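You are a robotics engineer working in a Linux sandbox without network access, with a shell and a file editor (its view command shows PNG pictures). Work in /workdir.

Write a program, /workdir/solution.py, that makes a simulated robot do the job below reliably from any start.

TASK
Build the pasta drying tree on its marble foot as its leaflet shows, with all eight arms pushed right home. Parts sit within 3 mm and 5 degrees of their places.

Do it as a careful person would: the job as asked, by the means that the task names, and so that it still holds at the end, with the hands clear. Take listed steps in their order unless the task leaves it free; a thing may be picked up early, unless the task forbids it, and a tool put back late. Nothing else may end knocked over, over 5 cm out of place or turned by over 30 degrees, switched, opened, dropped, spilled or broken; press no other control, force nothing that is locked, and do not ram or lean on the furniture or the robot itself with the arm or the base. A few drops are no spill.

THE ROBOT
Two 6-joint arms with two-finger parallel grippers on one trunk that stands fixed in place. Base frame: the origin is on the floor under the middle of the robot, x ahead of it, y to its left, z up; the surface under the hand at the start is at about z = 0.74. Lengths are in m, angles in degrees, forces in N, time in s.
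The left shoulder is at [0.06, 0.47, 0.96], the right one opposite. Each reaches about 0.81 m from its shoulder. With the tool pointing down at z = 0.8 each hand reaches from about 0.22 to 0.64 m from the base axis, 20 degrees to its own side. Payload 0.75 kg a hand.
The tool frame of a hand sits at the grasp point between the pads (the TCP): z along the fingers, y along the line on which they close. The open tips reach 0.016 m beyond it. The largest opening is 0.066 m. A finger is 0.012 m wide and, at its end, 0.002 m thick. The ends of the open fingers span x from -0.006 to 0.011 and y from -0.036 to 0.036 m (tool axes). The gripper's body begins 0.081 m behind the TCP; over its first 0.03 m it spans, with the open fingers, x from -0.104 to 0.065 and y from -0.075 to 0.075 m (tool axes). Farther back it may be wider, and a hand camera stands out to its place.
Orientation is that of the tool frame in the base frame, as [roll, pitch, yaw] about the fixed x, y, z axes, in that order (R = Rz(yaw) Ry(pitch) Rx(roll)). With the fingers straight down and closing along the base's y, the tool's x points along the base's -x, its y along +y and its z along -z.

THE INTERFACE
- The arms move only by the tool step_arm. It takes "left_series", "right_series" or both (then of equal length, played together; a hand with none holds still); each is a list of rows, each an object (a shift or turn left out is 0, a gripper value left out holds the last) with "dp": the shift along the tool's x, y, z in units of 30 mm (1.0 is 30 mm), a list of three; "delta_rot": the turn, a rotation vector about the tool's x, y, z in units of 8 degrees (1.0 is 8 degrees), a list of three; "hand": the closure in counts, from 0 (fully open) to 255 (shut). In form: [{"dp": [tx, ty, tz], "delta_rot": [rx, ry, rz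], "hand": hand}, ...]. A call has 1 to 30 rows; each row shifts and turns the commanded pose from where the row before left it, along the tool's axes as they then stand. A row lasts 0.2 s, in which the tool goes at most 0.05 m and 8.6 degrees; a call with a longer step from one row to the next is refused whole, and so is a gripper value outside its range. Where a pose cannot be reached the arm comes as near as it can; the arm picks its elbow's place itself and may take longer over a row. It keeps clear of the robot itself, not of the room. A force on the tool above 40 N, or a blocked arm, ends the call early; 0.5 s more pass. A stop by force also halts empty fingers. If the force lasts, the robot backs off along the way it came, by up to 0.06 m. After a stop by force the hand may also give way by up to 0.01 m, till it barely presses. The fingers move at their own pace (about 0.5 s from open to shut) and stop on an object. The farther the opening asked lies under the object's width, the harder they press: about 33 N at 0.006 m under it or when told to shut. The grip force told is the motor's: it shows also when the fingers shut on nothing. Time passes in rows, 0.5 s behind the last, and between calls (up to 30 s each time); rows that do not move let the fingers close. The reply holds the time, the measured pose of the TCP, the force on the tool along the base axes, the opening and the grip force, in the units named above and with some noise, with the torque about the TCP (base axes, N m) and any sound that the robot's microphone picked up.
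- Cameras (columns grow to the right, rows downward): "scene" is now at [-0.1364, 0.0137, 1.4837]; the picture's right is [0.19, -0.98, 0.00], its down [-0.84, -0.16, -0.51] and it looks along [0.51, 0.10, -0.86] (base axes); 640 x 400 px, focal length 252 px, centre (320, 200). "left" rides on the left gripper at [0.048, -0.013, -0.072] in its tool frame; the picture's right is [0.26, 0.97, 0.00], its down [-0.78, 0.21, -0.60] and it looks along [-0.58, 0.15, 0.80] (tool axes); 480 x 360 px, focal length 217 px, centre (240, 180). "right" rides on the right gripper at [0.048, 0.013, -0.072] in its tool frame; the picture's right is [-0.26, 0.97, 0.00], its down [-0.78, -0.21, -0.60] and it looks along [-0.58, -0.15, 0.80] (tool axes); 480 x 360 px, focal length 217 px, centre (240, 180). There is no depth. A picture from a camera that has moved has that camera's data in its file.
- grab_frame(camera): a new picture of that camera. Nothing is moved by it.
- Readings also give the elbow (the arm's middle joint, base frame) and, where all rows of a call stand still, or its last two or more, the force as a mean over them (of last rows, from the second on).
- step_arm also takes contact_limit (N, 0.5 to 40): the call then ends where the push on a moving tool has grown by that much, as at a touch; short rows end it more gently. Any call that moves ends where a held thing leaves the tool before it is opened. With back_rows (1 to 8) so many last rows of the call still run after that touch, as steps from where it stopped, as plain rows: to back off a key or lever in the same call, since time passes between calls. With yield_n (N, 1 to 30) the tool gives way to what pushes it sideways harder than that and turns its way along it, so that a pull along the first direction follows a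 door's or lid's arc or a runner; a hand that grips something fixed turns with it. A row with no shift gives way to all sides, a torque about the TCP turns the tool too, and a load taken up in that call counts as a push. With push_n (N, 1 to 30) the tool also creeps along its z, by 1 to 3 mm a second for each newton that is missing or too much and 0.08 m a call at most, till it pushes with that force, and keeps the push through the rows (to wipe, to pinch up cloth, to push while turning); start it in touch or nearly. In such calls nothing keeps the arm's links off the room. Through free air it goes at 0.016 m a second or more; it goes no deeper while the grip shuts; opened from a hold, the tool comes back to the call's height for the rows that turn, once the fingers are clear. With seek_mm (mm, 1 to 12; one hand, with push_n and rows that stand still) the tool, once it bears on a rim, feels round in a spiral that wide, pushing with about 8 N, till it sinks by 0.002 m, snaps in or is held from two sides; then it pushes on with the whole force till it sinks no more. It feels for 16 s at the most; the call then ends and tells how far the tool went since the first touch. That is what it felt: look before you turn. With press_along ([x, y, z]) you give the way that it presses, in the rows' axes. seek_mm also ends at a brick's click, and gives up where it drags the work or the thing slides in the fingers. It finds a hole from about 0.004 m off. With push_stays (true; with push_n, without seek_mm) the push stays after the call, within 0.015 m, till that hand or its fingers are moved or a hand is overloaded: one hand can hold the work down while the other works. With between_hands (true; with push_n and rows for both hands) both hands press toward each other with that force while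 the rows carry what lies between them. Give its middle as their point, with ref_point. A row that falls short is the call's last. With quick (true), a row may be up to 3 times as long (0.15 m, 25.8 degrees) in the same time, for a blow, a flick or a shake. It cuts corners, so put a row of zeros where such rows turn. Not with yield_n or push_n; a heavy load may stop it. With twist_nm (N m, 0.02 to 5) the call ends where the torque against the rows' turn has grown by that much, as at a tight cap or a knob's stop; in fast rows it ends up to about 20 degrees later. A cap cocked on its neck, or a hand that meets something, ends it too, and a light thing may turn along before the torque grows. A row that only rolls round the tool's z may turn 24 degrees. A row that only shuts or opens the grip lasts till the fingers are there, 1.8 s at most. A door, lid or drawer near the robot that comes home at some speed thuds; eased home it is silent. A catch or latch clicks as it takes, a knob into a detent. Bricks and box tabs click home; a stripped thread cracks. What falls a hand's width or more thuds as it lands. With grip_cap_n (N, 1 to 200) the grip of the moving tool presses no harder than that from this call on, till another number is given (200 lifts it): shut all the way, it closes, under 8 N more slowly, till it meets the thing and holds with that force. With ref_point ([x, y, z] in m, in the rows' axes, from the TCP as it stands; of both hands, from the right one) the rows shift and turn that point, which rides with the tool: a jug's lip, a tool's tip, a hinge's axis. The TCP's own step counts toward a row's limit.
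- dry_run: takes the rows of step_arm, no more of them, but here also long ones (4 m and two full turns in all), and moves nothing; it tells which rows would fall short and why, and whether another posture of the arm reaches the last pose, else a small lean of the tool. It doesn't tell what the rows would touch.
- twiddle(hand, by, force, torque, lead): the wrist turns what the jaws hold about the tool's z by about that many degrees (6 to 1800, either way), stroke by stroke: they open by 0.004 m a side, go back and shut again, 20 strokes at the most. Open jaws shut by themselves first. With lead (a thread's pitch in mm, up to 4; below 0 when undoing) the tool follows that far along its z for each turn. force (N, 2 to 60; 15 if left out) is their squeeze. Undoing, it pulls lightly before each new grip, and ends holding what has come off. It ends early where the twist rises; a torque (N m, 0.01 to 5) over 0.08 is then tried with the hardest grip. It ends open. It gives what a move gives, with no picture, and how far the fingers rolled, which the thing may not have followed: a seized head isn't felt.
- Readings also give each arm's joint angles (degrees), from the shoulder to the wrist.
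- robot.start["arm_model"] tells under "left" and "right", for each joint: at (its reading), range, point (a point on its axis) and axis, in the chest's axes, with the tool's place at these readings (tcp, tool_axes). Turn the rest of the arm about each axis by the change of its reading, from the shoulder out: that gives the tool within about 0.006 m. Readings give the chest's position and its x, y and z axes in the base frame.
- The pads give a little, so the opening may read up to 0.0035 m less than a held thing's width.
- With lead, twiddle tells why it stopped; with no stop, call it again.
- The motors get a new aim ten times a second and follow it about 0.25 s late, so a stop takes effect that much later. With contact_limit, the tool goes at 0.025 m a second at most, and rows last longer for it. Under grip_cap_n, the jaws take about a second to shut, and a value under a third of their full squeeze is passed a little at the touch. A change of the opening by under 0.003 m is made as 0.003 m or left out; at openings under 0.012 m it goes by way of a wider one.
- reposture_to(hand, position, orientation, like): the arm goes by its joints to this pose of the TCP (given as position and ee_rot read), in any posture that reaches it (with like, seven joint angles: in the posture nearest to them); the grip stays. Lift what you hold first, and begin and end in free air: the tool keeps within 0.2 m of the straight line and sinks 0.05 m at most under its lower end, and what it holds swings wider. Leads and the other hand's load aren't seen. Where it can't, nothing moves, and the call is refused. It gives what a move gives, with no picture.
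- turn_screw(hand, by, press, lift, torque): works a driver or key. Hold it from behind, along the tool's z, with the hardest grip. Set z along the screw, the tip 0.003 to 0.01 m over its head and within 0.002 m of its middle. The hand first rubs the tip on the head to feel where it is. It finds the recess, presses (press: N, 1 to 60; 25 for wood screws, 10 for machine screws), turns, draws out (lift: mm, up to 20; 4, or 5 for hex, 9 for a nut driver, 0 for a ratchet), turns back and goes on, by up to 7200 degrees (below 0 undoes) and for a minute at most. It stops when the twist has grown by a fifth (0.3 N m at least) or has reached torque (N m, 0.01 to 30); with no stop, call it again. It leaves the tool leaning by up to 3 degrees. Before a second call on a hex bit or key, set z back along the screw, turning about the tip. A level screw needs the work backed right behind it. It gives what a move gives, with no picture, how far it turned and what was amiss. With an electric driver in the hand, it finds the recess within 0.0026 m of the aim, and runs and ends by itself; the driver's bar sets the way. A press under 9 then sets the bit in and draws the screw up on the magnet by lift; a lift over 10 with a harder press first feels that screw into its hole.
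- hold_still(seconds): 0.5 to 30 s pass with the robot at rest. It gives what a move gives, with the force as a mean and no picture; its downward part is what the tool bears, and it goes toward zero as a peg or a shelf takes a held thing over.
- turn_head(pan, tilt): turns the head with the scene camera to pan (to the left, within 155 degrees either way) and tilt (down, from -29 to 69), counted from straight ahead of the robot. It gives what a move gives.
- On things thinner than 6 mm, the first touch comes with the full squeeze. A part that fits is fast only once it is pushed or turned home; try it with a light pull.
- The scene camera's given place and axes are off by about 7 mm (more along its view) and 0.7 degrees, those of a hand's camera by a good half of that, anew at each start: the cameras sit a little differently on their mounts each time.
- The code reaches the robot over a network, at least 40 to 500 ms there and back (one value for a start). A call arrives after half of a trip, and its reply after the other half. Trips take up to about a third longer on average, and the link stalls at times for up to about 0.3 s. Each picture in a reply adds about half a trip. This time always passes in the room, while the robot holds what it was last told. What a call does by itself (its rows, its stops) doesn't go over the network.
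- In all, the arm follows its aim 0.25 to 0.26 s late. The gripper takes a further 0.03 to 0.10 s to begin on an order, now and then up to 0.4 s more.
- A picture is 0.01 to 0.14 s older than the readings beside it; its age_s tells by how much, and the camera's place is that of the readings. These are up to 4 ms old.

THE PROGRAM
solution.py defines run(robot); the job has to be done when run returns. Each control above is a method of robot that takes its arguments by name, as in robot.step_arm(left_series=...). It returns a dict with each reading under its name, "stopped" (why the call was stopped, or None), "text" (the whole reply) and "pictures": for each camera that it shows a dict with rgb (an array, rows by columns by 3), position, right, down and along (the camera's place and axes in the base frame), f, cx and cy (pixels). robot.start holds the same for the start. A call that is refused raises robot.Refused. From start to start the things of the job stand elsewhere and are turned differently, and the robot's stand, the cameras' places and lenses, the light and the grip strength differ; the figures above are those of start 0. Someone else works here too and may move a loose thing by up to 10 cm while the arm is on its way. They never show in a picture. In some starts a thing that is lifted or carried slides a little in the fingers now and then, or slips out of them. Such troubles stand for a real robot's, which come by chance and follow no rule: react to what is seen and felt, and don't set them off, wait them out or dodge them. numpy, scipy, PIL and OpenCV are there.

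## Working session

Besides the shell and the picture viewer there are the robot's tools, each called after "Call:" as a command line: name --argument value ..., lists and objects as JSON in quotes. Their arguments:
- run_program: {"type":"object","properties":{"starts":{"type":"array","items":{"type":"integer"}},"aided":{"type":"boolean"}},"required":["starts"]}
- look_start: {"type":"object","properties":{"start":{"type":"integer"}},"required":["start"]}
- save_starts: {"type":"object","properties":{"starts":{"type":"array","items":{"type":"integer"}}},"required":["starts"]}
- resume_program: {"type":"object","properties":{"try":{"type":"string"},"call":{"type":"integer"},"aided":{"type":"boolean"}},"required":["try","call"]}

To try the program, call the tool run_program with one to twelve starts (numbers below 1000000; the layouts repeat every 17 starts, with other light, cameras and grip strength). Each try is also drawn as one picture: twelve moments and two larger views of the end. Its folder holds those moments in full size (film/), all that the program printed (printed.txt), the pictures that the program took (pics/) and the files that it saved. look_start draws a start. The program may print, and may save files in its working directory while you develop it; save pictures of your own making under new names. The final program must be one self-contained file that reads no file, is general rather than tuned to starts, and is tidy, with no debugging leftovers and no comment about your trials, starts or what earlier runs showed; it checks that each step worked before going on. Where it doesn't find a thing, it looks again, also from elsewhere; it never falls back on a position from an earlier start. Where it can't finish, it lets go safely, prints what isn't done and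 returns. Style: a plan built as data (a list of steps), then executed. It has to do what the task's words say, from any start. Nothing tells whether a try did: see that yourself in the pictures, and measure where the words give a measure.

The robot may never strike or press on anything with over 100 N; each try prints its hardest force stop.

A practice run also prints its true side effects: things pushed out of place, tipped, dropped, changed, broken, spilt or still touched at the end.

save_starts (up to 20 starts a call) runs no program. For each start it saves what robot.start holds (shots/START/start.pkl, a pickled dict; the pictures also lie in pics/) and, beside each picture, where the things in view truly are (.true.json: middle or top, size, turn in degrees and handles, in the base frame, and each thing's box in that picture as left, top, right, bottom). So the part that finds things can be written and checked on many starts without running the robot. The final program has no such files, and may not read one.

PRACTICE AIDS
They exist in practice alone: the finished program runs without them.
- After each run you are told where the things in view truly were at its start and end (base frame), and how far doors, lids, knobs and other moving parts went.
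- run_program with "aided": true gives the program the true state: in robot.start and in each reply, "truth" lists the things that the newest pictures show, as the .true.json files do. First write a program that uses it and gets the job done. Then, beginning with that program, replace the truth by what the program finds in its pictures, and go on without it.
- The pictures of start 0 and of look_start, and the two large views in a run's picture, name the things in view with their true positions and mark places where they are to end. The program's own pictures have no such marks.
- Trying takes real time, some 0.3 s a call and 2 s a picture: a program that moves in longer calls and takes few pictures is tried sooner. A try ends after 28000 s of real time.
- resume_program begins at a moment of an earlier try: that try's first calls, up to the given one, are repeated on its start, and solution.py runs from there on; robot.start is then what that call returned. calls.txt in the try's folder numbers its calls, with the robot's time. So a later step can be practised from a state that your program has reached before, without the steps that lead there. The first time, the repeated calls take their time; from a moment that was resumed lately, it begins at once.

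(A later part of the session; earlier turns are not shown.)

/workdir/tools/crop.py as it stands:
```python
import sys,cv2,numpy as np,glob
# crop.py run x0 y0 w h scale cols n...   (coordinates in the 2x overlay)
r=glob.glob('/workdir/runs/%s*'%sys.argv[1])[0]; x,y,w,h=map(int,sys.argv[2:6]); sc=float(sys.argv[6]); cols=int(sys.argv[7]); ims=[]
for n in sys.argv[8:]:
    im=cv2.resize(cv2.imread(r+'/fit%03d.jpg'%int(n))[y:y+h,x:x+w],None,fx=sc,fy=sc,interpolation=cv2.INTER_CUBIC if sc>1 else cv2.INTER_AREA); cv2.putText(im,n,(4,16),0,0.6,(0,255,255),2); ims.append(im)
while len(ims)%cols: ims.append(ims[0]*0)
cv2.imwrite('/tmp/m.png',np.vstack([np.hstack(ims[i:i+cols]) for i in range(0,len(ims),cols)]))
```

View /workdir/runs/022_start7/fit003.jpg

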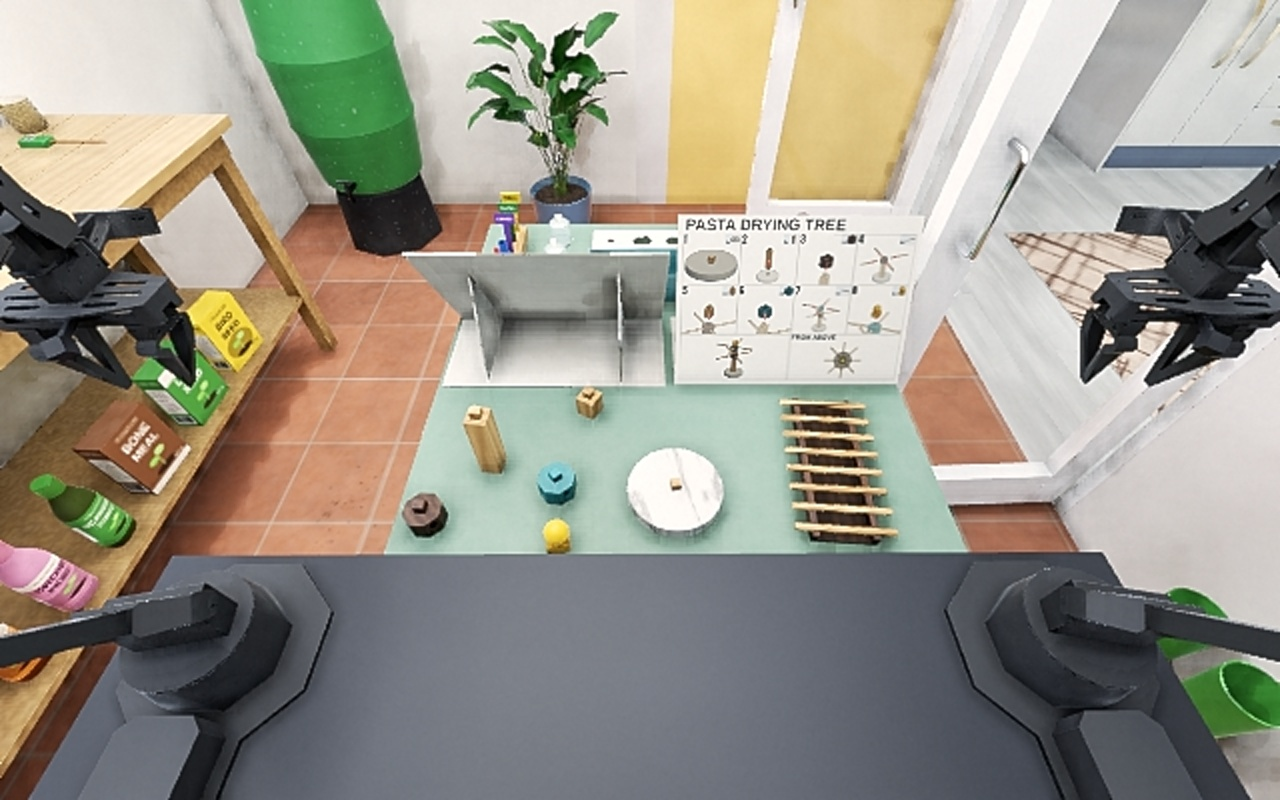

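```bash
cd /workdir; grep -n "" runs/022_start8/log.txt | sed -n '/put the dark hub on/,$p' | cut -d: -f2- | cut -c1-200 | head -120
```

```text
[132 256s] ## done: put the dark hub on the column
[133 256s]  pic 32 left
[133 256s]      track dark hub OK 0.91/258 [ 0. -0. -0.  0. -0. -0.]
[133 256s]      track column OK 1.00/54 [ 0.1 -0.1  0.  -0.  -0.   0. ]
[133 256s]      truth foot [349, -69, 760] y-134 t0 | column [349, -69, 838] y-134 t0 | dark hub [350, -69, 921] y-134 t0
[135 260s]    settle left 2 [-0.1  0.3  0.7  0.2 -0.  -0. ]
[137 264s]   GRASPED left dark hub w 55.4 tilt 40 [ 1.7 -0.   0.2 -0.1  0.1  0.1] q [-68.  31.  79.  29.  34. -41.]
[140 278s]   TURNED -66 -65.2 F [ 2.9 -2.   0.4] [347.3 -66.5 739.7]
[141 280s]   TURNED 2 2.0 F [  9.7 -10.5   4. ] [347.3 -66.5 739.7]
[142 280s]  pic 33 left
[142 280s]      track dark hub OK 0.87/207 0.87/207 [ 0.4  0.7  1.   0.4 -0.2  1.1]
[145 288s]  pic 34 right
[145 288s]      track arm 8 OK 0.97/151 [-2.9  3.2  1.4  0.3  0.5  0.1]
[146 290s]    settle right 1 [ 0.4  0.6  0.4 -0.  -0.1 -0.3]
[147 290s]  pic 35 right
[147 290s]      track arm 8 OK 0.99/148 [-0.4  0.1  0.1 -0.1 -0.2 -0. ]
[148 292s]    settle right 1 [ 0.3  0.9  0.3  0.2  0.2 -0.2]
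[150 295s]   GRASPED right arm 8 w 8.5 tilt 25 [ 1.5  0.   0.2 -0.   0.1  0. ] q [  -1.   16.  142.   55.   32. -135.]
[154 307s]  pic 36 right
[154 307s]      track arm 8 OK 0.96/47 0.98/46 [ 0.3  0.2 -1.5  0.3 -0.4  0.3]
[154 307s]      track foot OK 0.91/34 [ 5.7  5.8  5.   0.5 -0.6  0.2]
[155 310s]    settle right 1 [-0.2  1.1  0.3 -0.1 -0.1 -0. ]
[156 310s]  pic 37 left
[156 310s]      track dark hub OK 0.88/207 0.89/207 [ 0.   0.1 -0.   0.1 -0.   0. ]
[156 310s]      track arm 8 OK 0.63/54 0.65/54 [10.   5.7  0.2 -0.3  0.3 -0. ]
[158 315s]    settle right 1 [ 0.1  0.6  1.5  0.1 -0.1  0.2]
[159 315s]  pic 38 right
[159 315s]      track arm 8 OK 1.00/86 1.00/86 [-1.1 -0.9 -0.9 -0.4  0.5 -0.2]
[159 315s]      track dark hub OK 0.83/70 [ 0.5  0.6  1.2  0.2 -0.   0.5]
[159 315s]      track foot OK 0.95/41 [ 0.  -0.1 -0.4 -0.   0.1 -0.1]
[160 317s]    settle right 1 [ 0.9  0.1 -0.3 -0.2 -0.3  0.3]
[161 318s]    push right [-0.8  1.5 -0.3  0.1 -0.3  0.3] F [ -5.3 -10.8   1.2] other [0. 0. 0.] dq10 [ 2  1  1 -5 -4  3] [-1  1 -1  1 -1 -1] off [ 0.7 -1.3 15.9]
[162 320s]    push right [-3.4  1.4 -3.1 -0.2  0.5  0. ] F [ -9.9 -15.1  -1.8] other [2.4 0.9 0.3] dq10 [ 4  4 -1  4  2  1] [-1  1 -1  1 -1 -1] off [ 2.7 -3.6 14.9]
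[163 324s]    rock right [-0.8 -0.3 -0.8 -0.1  0.1 -0.1] F [ -6.4 -12.4  -1. ] other [-0.3 -0.2 -0. ] dq10 [1 1 0 0 1 2] [ 1  1 -1  1  1 -1] off [ 0.6 -0.7 13.1]
[164 324s]  pic 39 right
[164 324s]      track arm 8 OK 0.97/76 0.99/77 [ 0.1 -0.1  0.1  0.1 -0.2 -0.1]
[164 324s]      track dark hub OK 0.88/78 [0.4 0.3 0.2 0.  0.1 0.1]
[165 326s]    push right [-0.1 -0.2 -1.3 -0.2  0.1 -0.2] F [ -6.2 -10.4  -0.2] other [-0.   0.   0.1] dq10 [ 1  2 -1  0  2  2] [-1  1 -1  1 -1 -1] off [ 1.1 -0.1 10.2]
[166 328s]    push right [ 0.2 -0.3 -1.2 -0.2  0.2 -0.1] F [ -5.9 -11.8  -0.5] other [-0.2 -0.  -0.1] dq10 [ 0  2 -2  2  2 -1] [-1  1 -1  1 -1 -1] off [ 0.8  0.2 -4.2]
[167 329s]    push right [-0.5 -0.5 -1.3 -0.1  0.4 -0.4] F [ -8.8 -15.4  -0.3] other [0.6 0.3 0.1] dq10 [ 1  2 -2  3  3  3] [-1  1 -1  1 -1 -1] off [ 1.  -0.4 -6.8]
[168 330s]    push right [-3.1 -1.8 -3.3 -0.3  0.7 -0.5] F [-12.5 -19.7   0.4] other [0.8 0.7 0.3] dq10 [3 1 1 6 5 4] [-1  1 -1  1 -1 -1] off [ 2.6 -0.6 -6.8]
[169 335s]    rock right [-2.1 -1.6 -1.7 -0.2  0.3 -0.5] F [-4.2 -4.2 -8.7] other [0.8 0.2 0.1] dq10 [4 0 1 0 5 8] [-1 -1 -1  1  1 -1] off [ 2.  -0.9 -7. ]
[170 335s]  pic 40 right
[170 335s]      track arm 8 OK 0.98/66 0.99/67 [ 0.1 -0.2  0.4  0.4 -0.7 -0.3]
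[170 335s]      track dark hub OK 0.96/57 [0.5 0.1 0.2 0.  0.1 0.1]
[172 339s] ## trouble (push arm 1 of 4 home in the dark hub): the arm 8 does not go into its fit
[174 341s]  pic 41 right
[174 341s]      track arm 8 OK 0.96/46 0.98/47 [-0.   0.  -0.2 -0.   0.1  0.1]
[174 341s]      track dark hub OK 1.00/17 [ 0.2  0.4  0.5  0.  -0.1  0. ]
[174 341s]      track foot OK 0.88/34 [-0.7 -0.5 -0.5 -0.1  0.1  0.1]
[175 344s]    settle right 1 [ 0.6  1.5  0.5 -0.1  0.   0.2]
[176 344s]  pic 42 left
[176 344s]      track dark hub OK 0.85/207 0.86/207 [-0.1 -0.2 -0.  -0.3  0.1 -0. ]
[176 344s]      track arm 8 OK 0.73/56 0.90/42 [ 8.6  4.6  2.3 -0.2  0.6 -0.2]
[178 349s]    settle right 1 [-0.   0.8  0.9  0.1 -0.2  0. ]
[179 349s]  pic 43 right
[179 349s]      track arm 8 OK 0.88/92 0.94/95 [-0.6 -0.2 -0.8  0.1 -0.2  0.1]
[179 349s]      track dark hub OK 0.99/75 [ 0.8  0.2  1.3  0.2 -0.1 -0. ]
[179 349s]      track foot OK 0.95/39 [-0.  -0.  -0.2  0.   0.   0. ]
[183 355s]    settle right 4 [-0.  -0.8 -1.3 -0.3 -0.1  0. ]
[184 357s]    push right [-0.5  1.1  0.8 -0.  -0.3  0.1] F [-3.7 -9.1  0.3] other [-0.  -0.1 -0. ] dq10 [ 3  1  0 -5  0  4] [-1  1 -1  1 -1 -1] off [-1.1 -0.5 15.8]
[185 358s]    push right [-0.9  1.7  1.  -0.  -0.3  0.1] F [ -5.5 -10.4  -2.5] other [0. 0. 0.] dq10 [ 4  1 -2 -5  1  5] [-1  1 -1  1 -1 -1] off [-1.3 -1.3 10. ]
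[186 360s]    push right [-5.9 -0.7 -4.4 -0.4  0.7 -0.2] F [-13.1 -17.2  -2.2] other [4.3 2.5 0.4] dq10 [7 1 2 4 5 7] [-1  1 -1  1 -1 -1] off [ 3.4 -3.2  6.5]
[187 365s]    rock right [-4.3 -1.  -3.7 -0.3  0.5 -0.2] F [-10.5 -15.7  -0.7] other [0.6 0.4 0.3] dq10 [5 1 2 2 3 6] [ 1  1 -1  1  1 -1] off [ 3.5 -2.4  5.9]
[188 365s]  pic 44 right
[188 365s]      track arm 8 OK 0.85/81 0.97/77 [-0.  -0.4  0.5  0.7 -1.  -0.3]
[188 365s]      track dark hub OK 0.89/80 [ 0.4 -0.1 -0.2 -0.   0.1 -0. ]
[189 367s]    push right [-7.8 -2.4 -7.8 -0.8  1.2 -0.6] F [-16.5 -19.1  -2.3] other [1.7 0.9 0.1] dq10 [9 3 3 7 9 9] [-1  1 -1  1  1 -1] off [ 5.7 -2.7  5.8]
[190 371s]    rock right [-6.8 -1.9 -6.7 -0.7  1.  -0.5] F [-12.6 -17.9  -1.8] other [0.7 0.5 0.2] dq10 [8 3 2 6 8 9] [ 1  1 -1  1  1 -1] off [ 4.9 -2.6  5.6]
[191 371s]  pic 45 right
[191 371s]      track arm 8 OK 0.88/80 0.89/83 [ 0.4 -0.2  0.8  1.  -1.1 -0.4]
[191 371s]      track dark hub OK 0.80/88 0.80/88 [ 0.4 -0.   0.2 -0.2  0.1 -0. ]
[193 375s] ## trouble (push arm 1 of 4 home in the dark hub): the arm 8 does not go into its fit
[195 378s]  pic 46 right
[195 378s]      track arm 8 OK 0.84/55 0.84/56 [ 0.1  0.1 -0.4  0.3 -0.4  0. ]
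[195 378s]      track dark hub OK 1.00/17 [ 0.4  0.5  0.9  0.1 -0.1  0. ]
[195 378s]      track foot OK 0.86/37 [-0.4 -0.2 -0.4 -0.   0.1  0.1]
[197 382s]    settle right 2 [-0.6  1.9  0.6 -0.  -0.1  0. ]
[198 382s]  pic 47 left
[198 382s]      track dark hub OK 0.88/205 0.88/206 [-0.3 -0.5 -0.  -1.   0.4 -0.1]
[198 382s]      track arm 8 OK 0.60/55 0.58/62 [ 9.5  4.7  0.7 -0.2  0.7 -0.2]
[200 386s]    settle right 1 [-0.5 -0.9  1.4  0.  -0.  -0. ]
[201 386s]  pic 48 right
[201 386s]      track arm 8 OK 0.89/90 0.95/94 [-0.2 -0.1 -0.3  0.3 -0.5  0. ]
[201 386s]      track dark hub OK 0.91/78 [ 0.3  0.1  0.4  0.1  0.1 -0.1]
[201 386s]      track foot OK 0.88/32 [ 0.2 -0.2 -0.1 -0.  -0.   0. ]
[205 393s]    settle right 4 [-0.2  1.8  1.8  0.1 -0.3  0.2]
[206 394s]    push right [-0.4  0.5  1.8  0.2 -0.4  0.1] F [-5.5 -9.7  0.4] other [-0.  -0.1 -0. ] dq10 [ 2 -2  2 -5 -2  4] [-1  1 -1  1 -1 -1] off [-1.1 -2.1 16. ]
[207 396s]    push right [-0.4  1.2  1.1  0.1 -0.1  0.2] F [ -4.1 -11.   -1.9] other [0. 0. 0.] dq10 [ 1  0 -1  0  0 -1] [-1  1 -1  1 -1 -1] off [-0.9 -2.7  9.8]
[208 398s]    push right [-0.5  0.5  1.8  0.1 -0.1  0.1] F [ -5.  -10.7  -1.1] other [0. 0. 0.] dq10 [ 1 -2  0 -1  1  1] [-1  1 -1  1 -1 -1] off [-1.5 -2.3 -3.8]
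[209 399s]    push right [-2.9  0.8 -0.2  0.2  0.3 -0.1] F [ -9.4 -13.9  -2.4] other [1.6 1.1 0.2] dq10 [ 4 -1  1  3  0  4] [-1  1 -1  1 -1 -1] off [ 0.3 -3.9 -4. ]
[210 404s]    rock right [-1.4 -2.2  0.2 -0.1 -0.  -0.1] F [-2.5 -8.1  0.8] other [-0.1 -0.1 -0.1] dq10 [ 2 -4  4 -2  2  3] [ 1  1 -1  1  1 -1] off [-0.1 -0.7 -4. ]
[211 404s]  pic 49 right
[211 404s]      track arm 8 OK 0.87/71 0.95/87 [-10.6  -5.6   2.5   2.4  -4.1   0.5]
[211 404s]      track dark hub OK 0.95/73 [ 0.3 -0.1 -0.4 -0.1  0.1 -0.1]
[213 407s] ## trouble (push arm 1 of 4 home in the dark hub): the arm 8 does not go into its fit
[215 410s]  pic 50 right
[215 410s]      track arm 8 OK 0.93/59 0.93/58 [-0.2 -0.  -0.1 -0.   0.   0.1]
[215 410s]      track dark hub OK 0.94/16 [ 0.2  0.5  0.6  0.1 -0.1  0. ]
[215 410s]      track foot OK 0.84/31 [-0.  -0.1 -0.3 -0.   0.  -0.1]
[216 413s]    settle right 1 [-0.2  0.3  0.1 -0.2 -0.   0.1]
[217 413s]  pic 51 left
[217 413s]      track dark hub OK 0.85/205 0.85/206 [-0.1 -0.1 -0.  -0.1  0.1 -0.1]
[217 413s]      track arm 8 NO 0.53/43 0.55/67 [ 267.3 -111.5  957.3]
[218 415s]    settle right 1 [-0.4 -0.8  0.4 -0.1 -0.1 -0.1]
[219 415s]  pic 52 left
[219 415s]      track dark hub OK 0.87/206 0.87/206 [-0.  0. -0. -0.  0. -0.]
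[219 415s]      track arm 8 OK 0.47/64 0.65/74 [ 7.3  4.4  2.5  0.4 -0.5  0.1]
[221 420s]    settle right 1 [ 1.5 -0.8  0.6  0.2 -0.1 -0.2]
[222 420s]  pic 53 right
[222 420s]      track arm 8 OK 0.83/93 0.98/89 [-8.  -4.4 -1.4 -0.2  0.3  0.2]
[222 420s]      track dark hub OK 0.93/82 [0.5 0.7 0.7 0.1 0.1 0. ]
[222 420s]      track foot OK 0.89/27 [0.2 0.2 0.  0.  0.  0.1]
[223 422s]    settle right 1 [-0.4  0.7  0.2 -0.1  0.  -0. ]
[224 422s]  pic 54 right
[224 422s]      track arm 8 OK 0.98/88 1.00/87 [-0. -0.  0. -0. -0. -0.]
[224 422s]      track dark hub OK 0.92/95 [ 0.4 -0.2 -0.2 -0.   0.1 -0.2]
[224 422s]      track foot OK 0.83/30 [ 0.1 -0.1 -0.1 -0.  -0.  -0.1]
[227 427s]    settle right 3 [-0.1 -0.1  0.5 -0.1  0.  -0. ]
[228 428s]    push right [ 0.3 -0.3  0.3  0.1 -0.1 -0.1] F [ -4.9 -10.   -0.1] other [0. 0. 0.] dq10 [ 0 -1  1 -1 -1  1] [-1  1 -1  1 -1 -1] off [ 1.4  2.1 15.9]
```

```bash
cd /workdir; python tools/crop.py 022_start8 160 120 640 480 1 3 36 37 38 39 40 42 43 44 47
```

```text
(no output)
```

View /tmp/m.png

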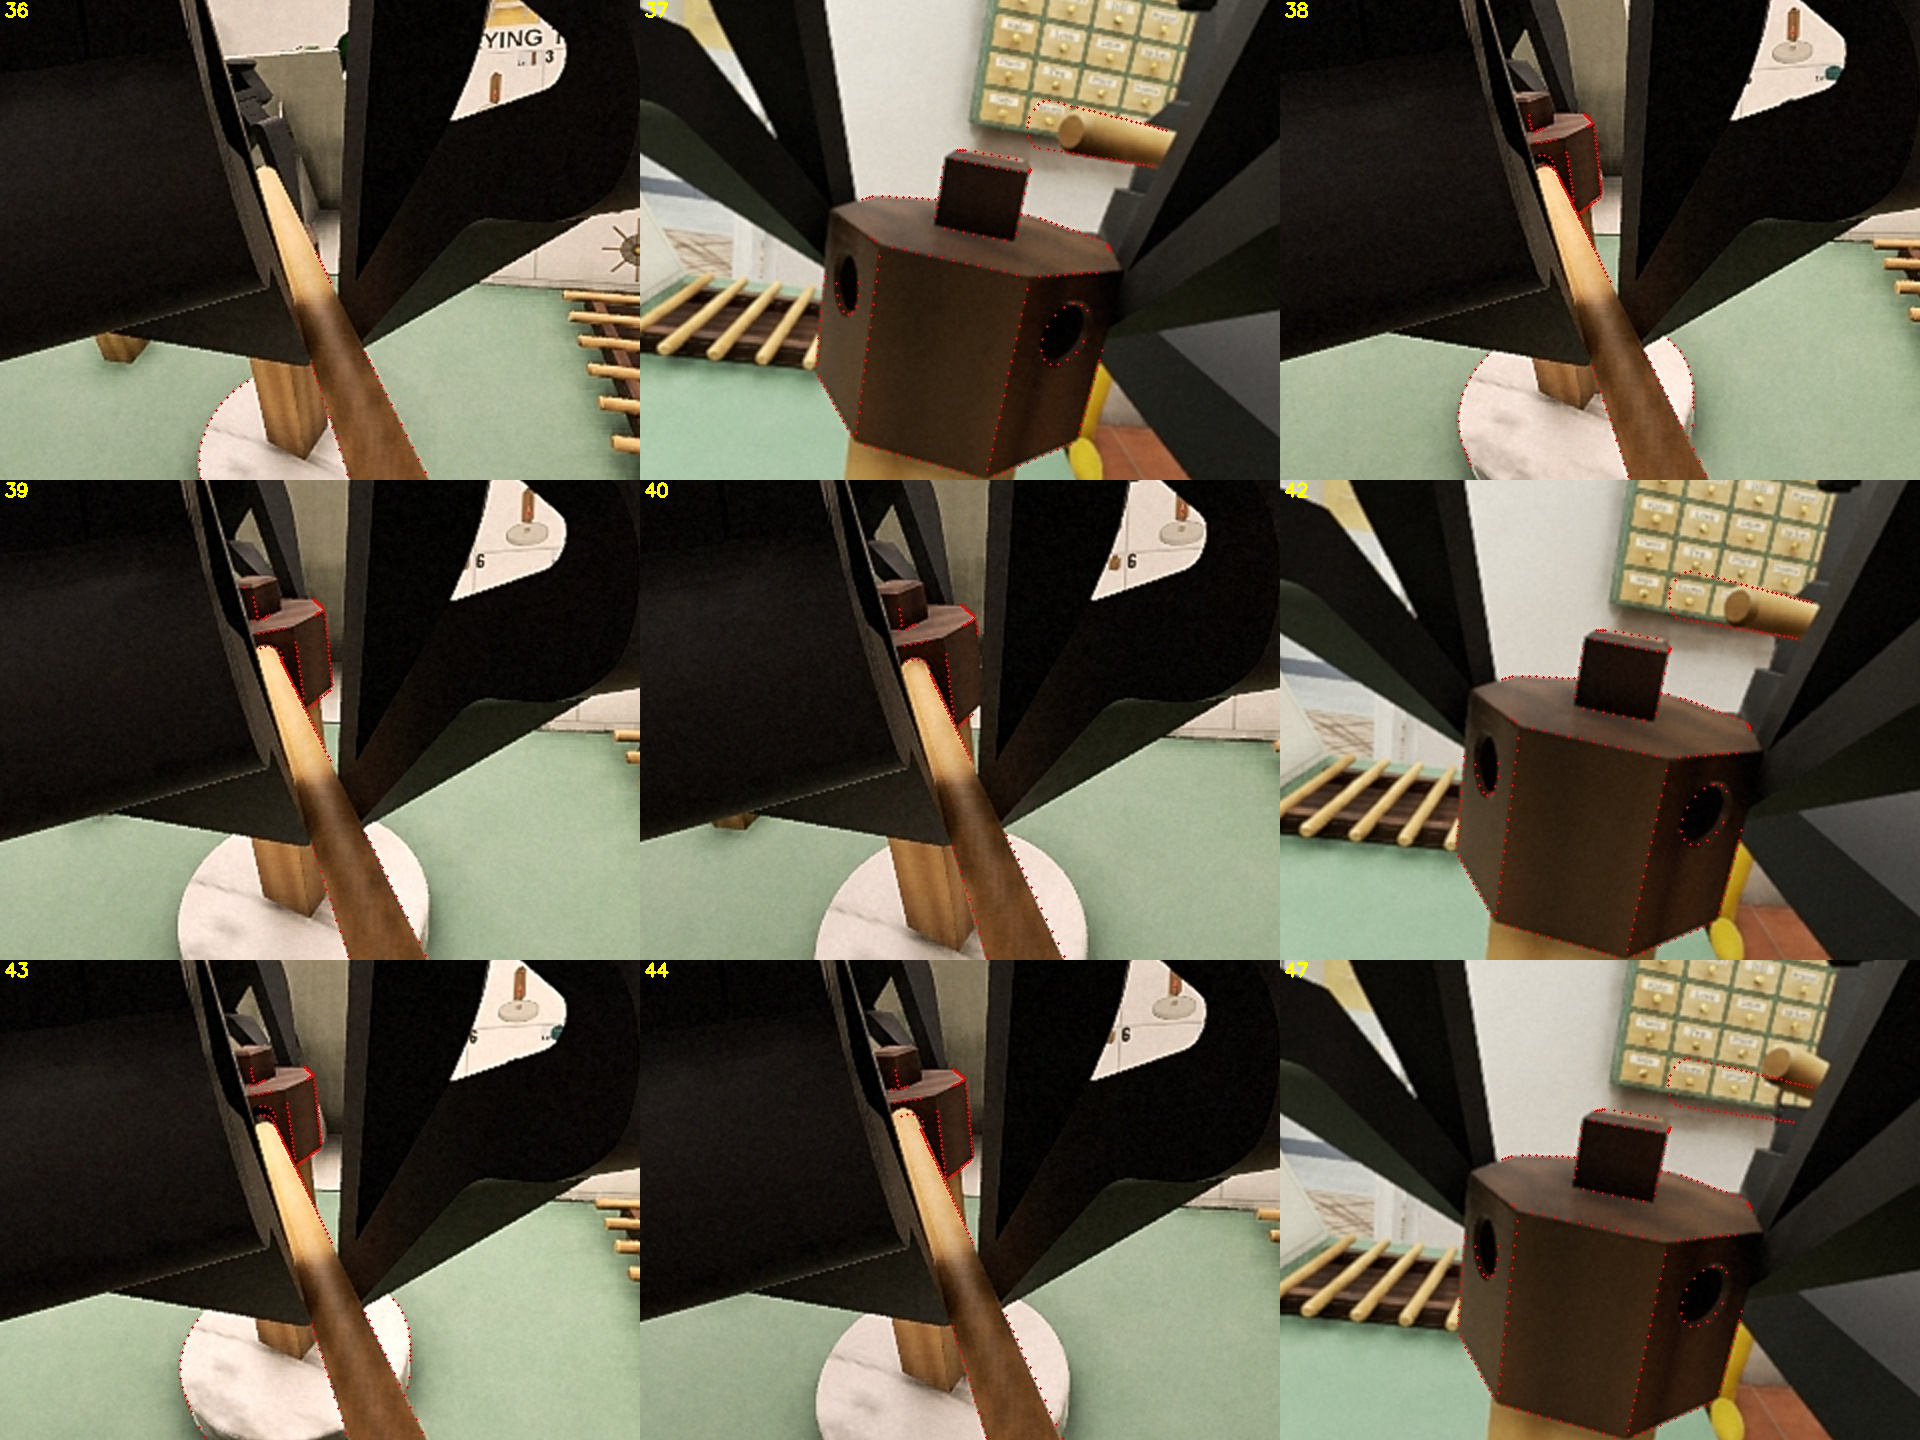

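```bash
cd /workdir; grep -n "" runs/022_start9/log.txt | sed -n '/put the teal hub on/,$p' | cut -d: -f2- | cut -c1-175 | grep -v settle | head -150
```

```text
[412 820s] ## done: put the teal hub on the spacer
[413 820s]  pic 94 left
[413 820s]      track teal hub OK 0.92/267 [-0.  -0.1 -0.1 -0.  -0.  -0. ]
[413 820s]      track spacer OK 0.90/50 [-0.1  0.  -0.   0.   0.   0. ]
[413 820s]      truth foot [430, 0, 760] y-94 t0 | column [430, 0, 838] y177 t0 | dark hub [430, 0, 921] y-93 t0 | spacer [430, 0, 959] y-3 t0 | teal hub [430, 0, 997] y-3 t0 
[419 830s]   GRASPED left teal hub w 55.4 tilt 41 [ 2.1  0.   0.7  0.   0.5 -0. ] q [-54.  23.  78.   8.  40.  -7.]
[421 841s]   TURNED -54 -52.5 F [-14.8  12.4  -2.3] [432.  -4. 739.]
[422 842s]   TURNED 2 2.5 F [-6.6  4.7  0.6] [432.  -4. 739.]
[423 842s]  pic 95 left
[423 842s]      track teal hub OK 0.89/224 0.89/224 [ 0.3  0.5  0.6  0.1 -0.2  0.9]
[425 850s]  pic 96 right
[425 850s]      track arm 4 OK 0.89/119 [-3.7  1.9  1.4  0.1  0.3  0.4]
[425 850s]      track arm 4 OK 0.97/112 [-0.5 -2.1  0.8 -0.1  0.4 -0. ]
[425 850s]      reconsider arm 4 [-0.  -0.  16.2 -0.  -0.  -0.5]
[427 853s]  pic 97 right
[427 853s]      track arm 4 OK 0.98/149 [-0.9 -0.8 -0.3 -0.2 -0.3 -0.1]
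[427 853s]      track arm 4 OK 0.99/147 [-0.1  0.6  0.3 -0.  -0.1 -0. ]
[427 853s]      reconsider arm 4 [ 0.   0.   2.2 -0.   0.   0.1]
[431 859s]   GRASPED right arm 4 w 8.6 tilt 29 [-0.6  0.1  0.1  0.   0.   0. ] q [  -8.   31.  111.   47.   37. -138.]
[435 870s]  pic 98 right
[435 870s]      track arm 4 OK 0.65/48 0.84/50 [ 1.2  0.4 -6.6  0.1 -0.3  0.3]
[435 870s]      track teal hub OK 0.59/32 0.00/0 [-10.   -0.4 -10.1  -0.7   1.3   0.4]
[435 870s]      track foot OK 0.34/29 0.80/35 [21.7 12.4  0.5  0.2 -0.4 -0. ]
[437 873s]  pic 99 left
[437 873s]      track teal hub OK 0.88/216 0.88/217 [0.  0.1 0.  0.1 0.  0. ]
[437 873s]      track arm 4 OK 0.82/55 0.89/57 [ 7.   4.3  2.8 -0.6  0.7 -0.2]
[441 879s]  pic 100 right
[441 879s]      track arm 4 OK 0.80/50 0.84/51 [ 0.4  0.3 -0.7  0.1 -0.1  0. ]
[441 879s]      track foot OK 0.76/38 0.76/38 [-0.9 -0.7 -0.1  0.1  0.  -1. ]
[445 886s]    push right [ 0.2 -0.5 -0.4  0.1 -0.   0.1] F [ -8.2 -12.6  -5.2] other [0. 0. 0.] dq10 [-1 -1  3  1 -3 -1] [-1  1 -1  1  1 -1] off [ 0.5  0.6 16.2]
[446 887s]    push right [-1.4  0.  -1.6 -0.4  0.3  0.1] F [-12.4 -16.1  -4.7] other [0.9 0.5 0.1] dq10 [ 1  1 -2  1  5 -1] [-1  1 -1  1  1 -1] off [ 1.1 -1.1 12.1]
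[447 889s]    push right [-6.4  0.1 -6.4 -0.6  1.3  0.2] F [-17.2 -21.1  -5.7] other [7.5 6.2 0.1] dq10 [ 3  2  0  8 10 -1] [-1  1 -1  1  1 -1] off [ 4.5 -5.5 11.7]
[448 893s]    rock right [-5.  -0.8 -3.8 -0.6  0.6  0. ] F [-14.7 -21.6  -5.9] other [-0.1 -0.3  0.3] dq10 [ 4 -1  3  0  6  3] [ 1  1 -1 -1  1  1] off [ 2.6 -4.1 11. ]
[449 893s]  pic 101 right
[449 893s]      track arm 4 OK 0.57/51 0.79/47 [ 0.9  0.3  2.6  2.8 -3.2 -0.8]
[450 896s]    push right [-7.7 -1.1 -8.2 -0.7  1.4 -0.2] F [-20.8 -26.   -7. ] other [4.1 3.8 0.5] dq10 [5 1 6 6 8 5] [-1  1 -1  1  1 -1] off [ 6.4 -4.8  8.4]
[451 900s]    rock right [-5.5 -1.5 -6.8 -0.9  1.1 -0.1] F [-17.4 -24.   -5.1] other [-0.4 -0.5  0.2] dq10 [ 4  2  2  3 11  4] [ 1  1 -1 -1  1  1] off [ 5.  -3.1  6.3]
[452 900s]  pic 102 right
[452 900s]      track arm 4 OK 0.59/51 0.76/46 [-0.5 -1.   2.3  3.7 -4.3 -0.7]
[454 904s] ## trouble (push arm 1 of 4 home in the teal hub): the arm 4 does not go into its fit
[456 906s]  pic 103 right
[456 906s]      track arm 4 OK 0.98/47 0.98/47 [-2.7 -2.3 -1.4 -0.7  1.1  0. ]
[456 906s]      track foot OK 0.80/41 [ 0.   2.5  1.7  0.3 -0.1  0.8]
[458 909s]  pic 104 left
[458 909s]      track teal hub OK 0.83/222 0.87/221 [-0.2 -0.2  0.3 -0.6  0.5 -0.3]
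[458 909s]      track arm 4 OK 0.64/47 0.71/55 [ 5.7  4.4  1.1  0.5 -0.5  0.1]
[461 914s]  pic 105 right
[461 914s]      track arm 4 OK 0.88/49 0.90/48 [ 0.1  0.2 -0.2 -0.1  0.1  0.2]
[461 914s]      track foot OK 0.88/34 [-0.5  0.3  0.2  0.1 -0.   0. ]
[464 918s]    push right [-0.9 -0.2 -2.  -0.3  0.3  0.1] F [ -9.1 -14.7  -6.7] other [0. 0. 0.] dq10 [ 0  2 -1  1  3 -1] [-1  1 -1  1  1 -1] off [ 0.9  0.3 16.8]
[465 920s]    push right [-1.7  0.3 -1.2  0.   0.2  0.1] F [-10.  -15.3  -6.4] other [-0.1 -0.1 -0. ] dq10 [ 1 -1  3  1 -1  1] [-1  1 -1  1  1 -1] off [ 0.5 -0.7 11. ]
[466 922s]    push right [-3.6 -1.3 -2.3 -0.4  0.4 -0.1] F [-13.4 -18.   -5.5] other [ 2.8  2.5 -0.1] dq10 [ 3 -2  4  0  4  3] [-1  1 -1  1  1 -1] off [ 0.6 -0.7  3.3]
[467 926s]    rock right [-1.8 -0.9 -1.5 -0.2  0.2 -0. ] F [-11.3 -16.6  -6.1] other [ 1.6  1.  -0.1] dq10 [ 1 -1  3  1  1  1] [ 1  1 -1  1  1  1] off [ 0.1 -0.3  3.5]
[468 926s]  pic 106 right
[468 926s]      track arm 4 OK 0.82/50 0.85/47 [ 0.1  0.1 -0.2 -0.   0.1  0. ]
[469 928s]    push right [-3.6 -1.4 -4.1 -0.4  0.7 -0.2] F [-16.4 -22.2  -6.2] other [2.8 2.5 0.1] dq10 [2 0 4 3 4 3] [-1  1 -1 -1 -1 -1] off [ 2.4 -1.4  3.5]
[470 933s]    rock right [-4.5 -1.  -2.6 -0.2  0.6 -0.1] F [-11.5 -15.9  -4.5] other [-1.2 -1.  -0.3] dq10 [ 2 -3  6  4  2  3] [ 1  1 -1  1  1  1] off [ 0.8 -1.9  2.4]
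[471 934s]    push right [-6.1 -2.7 -4.9 -0.4  0.9 -0.2] F [-18.  -23.5  -6.1] other [1.5 1.3 0.1] dq10 [ 3 -4 10  5  3  4] [-1  1 -1 -1  1 -1] off [ 2.7 -1.9  2.7]
[472 938s]    rock right [-5.2 -2.  -4.6 -0.3  0.8 -0.4] F [-15.3 -20.9  -5.2] other [0.3 0.1 0.1] dq10 [ 3 -3  9  3  2  7] [ 1  1 -1  1  1  1] off [ 2.8 -2.2  1.8]
[473 938s]  pic 107 right
[473 938s]      track arm 4 OK 0.65/49 0.69/51 [ 0.1 -0.   0.1  0.4 -0.3 -0.2]
[473 938s]   PRESSED arm 4 [ 2.7 -2.3  1.8  1.1 -0.4 -0.3]
[475 941s]    TEXT step_arm ['heard: thud, thud, thud']
[477 944s]  pic 108 right
[477 944s]      track teal hub NO 0.26/136 0.26/136 [432.7  -2.6 970.3]
[477 944s]      track arm 4 NO 0.30/132 0.33/132 [368.8 -52.6 993.1]
[479 948s]  pic 109 right
[479 948s]      track arm 4 NO 0.28/134 0.30/123 [368.5 -52.8 993.1]
[481 953s]  pic 110 right
[481 953s]      track arm 4 NO 0.13/87 0.50/78 [368.1 -52.9 993.2]
[481 953s]      track arm 1 OK 0.74/155 0.71/164 [8.  1.3 3.4 2.3 1.8 0.9]
[481 953s]      track arm 2 OK 0.88/164 [-0.6 -1.8  1.2  0.  -0.2 -0.3]
[481 953s]      track arm 3 OK 0.87/164 [-1.6 -0.3  3.2  0.7 -0.2  0.4]
[481 953s] ## trouble (push arm 1 of 4 home in the teal hub): the arm 4 was not seen where it should be
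[483 959s]  pic 111 right
[483 959s]      track arm 1 OK 0.94/126 [ 7.6 -2.4 -0.6 -0.9 -1.2 -0.5]
[483 959s]      track arm 1 OK 0.97/111 [ 0.  -0.3 -0.1 -0.1  0.1 -0. ]
[483 959s]      reconsider arm 1 [ 0.  -0.2 18.  -0.   0.   0.1]
[485 961s]  pic 112 right
[485 961s]      track arm 1 OK 0.83/163 [ 0.8 -0.9 -1.4 -0.2 -1.1  0. ]
[488 966s]   GRASPED right arm 1 w 8.6 tilt 35 [ 0.7 -0.1  4.8 -0.  -0.  -0.1] q [ 25.  51.  71. -35.  75. 130.]
[491 975s]  pic 113 right
[491 975s]      track arm 1 OK 0.51/53 0.94/48 [19.6 15.8 -2.8  3.1 -3.9  0.2]
[491 975s]      track teal hub OK 0.79/34 0.79/34 [ 3.4 -0.1  4.6  0.3 -0.5 -0.2]
[491 975s]      track foot OK 0.25/32 0.67/66 [-19.9  -8.7  -1.1  -0.1   0.3   3.6]
[493 978s]  pic 114 left
[493 978s]      track teal hub OK 0.87/222 0.89/221 [-0.1 -0.   0.  -0.3  0.2 -0.2]
[493 978s]      track arm 1 OK 1.00/46 0.77/53 [-2.  -3.  -3.2 -2.8  3.3 -1.1]
[497 983s]  pic 115 right
[497 983s]      track arm 1 OK 0.75/51 0.92/48 [ 3.   2.1  0.6  1.2 -1.9  0.4]
[497 983s]      track foot OK 1.00/33 [ 0.4 -0.7 -1.4 -0.2  0.1 -0.3]
[500 987s]  pic 116 right
[500 987s]      track arm 1 OK 0.94/50 0.94/53 [ 0.1 -0.  -0.5 -0.3  0.3 -0. ]
[500 987s]      track foot OK 1.00/36 [ 0.9  1.   0.5  0.1 -0.  -0.6]
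[503 992s]    push right [-0.7 -1.2 -1.5 -0.2  0.1 -0.2] F [ -9.  -13.5  -5.9] other [ 0.7  0.6 -0.1] dq10 [ 1 -1  2 -2  1  4] [-1  1 -1  1  1 -1] off [ 1.2  0.2 18.3]
[504 993s]    push right [-2.  -1.5 -2.9 -0.1  0.4 -0.2] F [-11.7 -14.5  -5.2] other [3.7 3.1 0. ] dq10 [ 1 -1  4  1  1  3] [-1  1 -1  1  1 -1] off [ 2.  -0.9 18.3]
[505 998s]    rock right [-3.2 -0.1 -1.7  0.   0.5  0.2] F [-10.8 -15.4  -4.6] other [-0.3 -0.3 -0.1] dq10 [ 1 -2  3  6  0 -4] [-1  1 -1  1  1 -1] off [ 0.7 -2.1 18. ]
[506 998s]  pic 117 right
[506 998s]      track arm 1 OK 0.78/51 0.89/47 [-0.2  0.   0.2  0.1 -0.1 -0. ]
[507 999s]    push right [-2.5  0.1 -3.  -0.3  0.3  0.1] F [1.5 8.9 4.8] other [0.3 0.2 0. ] dq10 [3 1 2 0 2 1] [-1  0  1 -1 -1 -1] off [ 2.4 -1.6 18.3]
[508 1001s]    push right [-4.9 -1.6 -3.8 -0.4  0.9 -0.1] F [-14.2 -17.7  -5.2] other [ 2.5  1.9 -0.1] dq10 [ 3 -2  3  5  8  2] [-1  1 -1  1  1 -1] off [ 2.4 -2.7 18.4]
[509 1005s]    rock right [-3.6 -1.4 -1.   0.1  0.4 -0.3] F [-10.4 -18.   -5. ] other [ 0.1  0.1 -0.1] dq10 [ 4 -4  5  0  1  8] [ 1  1 -1  1  1  1] off [ 0.2 -2.2 17.3]
[510 1007s]    push right [-9.1 -0.4 -7.2 -0.7  1.1  0. ] F [-19.7 -22.   -5.6] other [6.1 4.9 0.8] dq10 [ 8 -1  5  4  9  6] [-1  1 -1  1  1 -1] off [ 6.1 -7.7 14.8]
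[511 1011s]    rock right [-7.7 -1.  -3.8 -0.4  1.   0.2] F [-13.6 -17.7  -2.7] other [-0.3 -0.4  0.3] dq10 [ 5 -4  6  8  7 -1] [ 1  1 -1  1  1  1] off [ 3.4 -6.  13.6]
[512 1011s]  pic 118 right
[512 1011s]      track arm 1 OK 0.38/52 0.96/50 [-3.7 -3.3  5.4  3.9 -3.1 -1.2]
[514 1014s] ## trouble (push arm 1 of 4 home in the teal hub): the arm 1 does not go into its fit
[516 1017s]  pic 119 right
[516 1017s]      track arm 1 OK 0.73/51 0.90/48 [ 0.1 -0.5  2.3  1.6 -1.9 -0.7]
[516 1017s]      track foot OK 1.00/33 [-0.9  0.5 -0.5 -0.   0.1  0. ]
[518 1020s]  pic 120 left
[518 1020s]      track teal hub OK 0.91/221 0.90/221 [-0.1 -0.3  0.1 -0.9  0.3 -0.2]
[518 1020s]      track arm 1 OK 0.95/44 0.72/53 [-1.8 -3.3 -6.  -4.2  5.3 -1.5]
[521 1024s]  pic 121 right
[521 1024s]      track arm 1 OK 0.66/56 0.87/52 [ 1.5  2.   1.4  1.3 -1.3  0.6]
[521 1024s]      track foot OK 1.00/28 [ 0.2 -0.  -0.  -0.   0.  -0.4]
[523 1026s]  pic 122 right
[523 1026s]      track arm 1 OK 0.92/53 0.91/54 [ 0.1 -0.1 -0.4 -0.2  0.2 -0.1]
[523 1026s]      track foot OK 0.97/32 [ 0.3 -0.1 -0.1 -0.   0.  -0.5]
[527 1032s]    push right [-1.  -0.5 -2.  -0.2  0.4 -0. ] F [ -9.7 -15.   -4.6] other [ 1.6  1.4 -0.1] dq10 [-1  1 -1  4  3 -2] [-1  1 -1  1  1 -1] off [ 0.7  0.1 19.2]
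[528 1037s]    rock right [-1.9 -0.3 -1.2 -0.1  0.3 -0. ] F [-7.2 -9.1 -1.7] other [-0.5 -0.4 -0.1] dq10 [ 1 -1  1  2  2  1] [-1  1 -1  1  1 -1] off [-0.  -0.4 19.2]
[529 1037s]  pic 123 right
[529 1037s]      track arm 1 OK 0.83/54 0.92/49 [-0.1 -0.1  0.3  0.7 -0.2 -0.1]
[530 1038s]    push right [-2.  -1.  -1.   0.2  0.4 -0.3] F [-11.  -14.7  -4.9] other [ 0.9  0.7 -0.1] dq10 [ 1 -2  4  2  0  4] [-1  1 -1  1  1 -1] off [ 0.1 -0.4 19.3]
[531 1043s]    rock right [-1.6 -0.5 -1.   0.   0.2 -0.1] F [ -9.3 -13.4  -6. ] other [-0.9 -0.7 -0. ] dq10 [ 1 -1  3  2  0  1] [-1  1 -1  1  1 -1] off [ 0.1 -0.1 17.5]
[532 1044s]    push right [-1.2 -0.6 -0.1 -0.1  0.1 -0.1] F [ -7.7 -12.5  -5.7] other [-0.1 -0.1 -0.1] dq10 [ 2 -1  0  0  2  3] [-1  1 -1  1  1 -1] off [-0.9  0.1 11.2]
[533 1046s]    push right [-0.8 -0.1 -1.3 -0.1  0.3 -0.2] F [-11.2 -15.4  -5.6] other [0.5 0.4 0. ] dq10 [ 1  1 -2  2  3  2] [-1  1 -1  1  1 -1] off [ 0.1 -0.1 -2.8]
[534 1047s]    push right [-2.6 -0.6 -1.8 -0.3  0.5 -0.1] F [-12.1 -15.9  -3.4] other [ 1.7  1.4 -0.2] dq10 [2 0 0 2 5 3] [-1  1 -1  1  1 -1] off [ 0.2 -1.1 -2.9]
[535 1052s]    rock right [-2.2 -0.4 -0.3  0.1  0.4 -0.2] F [-10.1 -16.1  -4. ] other [0. 0. 0.] dq10 [ 1 -2  1  3  2  3] [ 1  1 -1  1  1  1] off [-1.  -1.  -3.3]
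[536 1053s]    push right [-4.2 -0.9 -1.9 -0.2  0.7 -0.2] F [-12.5 -18.1  -6.1] other [1.7 1.5 0.2] dq10 [ 3 -2  2  3  6  5] [-1  1 -1  1  1 -1] off [ 0.3 -2.1 -3.1]
[537 1057s]    rock right [-3.4 -0.3 -2.2 -0.1  0.6 -0.2] F [-11.9 -17.4  -5.5] other [ 0.5  0.3 -0. ] dq10 [3 0 1 2 5 5] [ 1  1 -1  1  1  1] off [ 0.6 -2.1 -3.6]
[538 1057s]  pic 124 right
[538 1057s]      track arm 1 OK 0.85/53 0.87/52 [-0.3 -0.1  0.5  0.3 -0.7  0.2]
[538 1057s]   PRESSED arm 1 [ 0.1 -2.2 -3.3  0.5  0.1 -0.1]
[542 1062s]  pic 125 right
[542 1062s]      track teal hub OK 0.91/121 [-0.2  1.4 -0.4  0.3  0.2 -0.2]
[542 1062s]      track arm 1 OK 0.91/136 [-0.1  1.6  2.4 -0.1  1.6 -1.2]
[542 1062s]   PROUD arm 1 -1.6 [ 0.2 -0.9 -1.6  0.9  0.5 -0.9] foot [431, 2, 760] y-138 t0 | column [431, 2, 839] y131 t1 | dark hub [432, 1, 922] y-141 t1 | spacer [432, 0, 9
[542 1062s] ## done: push arm 1 of 4 home in the teal hub
[549 1079s]  pic 126 left
[549 1079s]      track teal hub OK 0.94/248 [ 6.   4.6  1.4 -0.1 -0.3  1.6]
[549 1079s]      track spacer OK 0.88/33 [ 0.   0.1 -0.  -0.1  0.  -0.3]
[549 1079s]      truth foot [431, 2, 760] y-138 t0 | column [431, 2, 839] y131 t0 | dark hub [431, 2, 921] y-141 t0 | spacer [431, 2, 959] y-52 t0 | teal hub [431, 2, 997] y-5
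[554 1088s]   GRASPED left teal hub w 55.4 tilt 40 [ 1.4  0.   0.1  0.   0.2 -0. ] q [-63.  33.  61.  39.  66. -64.]
[557 1106s]   TURNED -93 -91.6 F [-12.7  10.7  -2.6] [430.3   0.  738.5]
[558 1108s]   TURNED 2 2.2 F [-7.5  3.8  0.3] [430.3   0.  738.5]
[559 1108s]  pic 127 left
[559 1108s]      track teal hub OK 0.90/203 0.90/203 [ 0.4  0.1 -0.2  0.5 -0.5  1.1]
[561 1116s]  pic 128 right
[561 1116s]      track arm 3 OK 0.95/154 [ 0.2  1.5  3.5  0.4 -0.1  0.2]
```

```bash
cd /workdir; python tools/crop.py 022_start9 160 120 640 480 1 3 98 99 100 101 104 105 107 113 114
```

```text
(no output)
```

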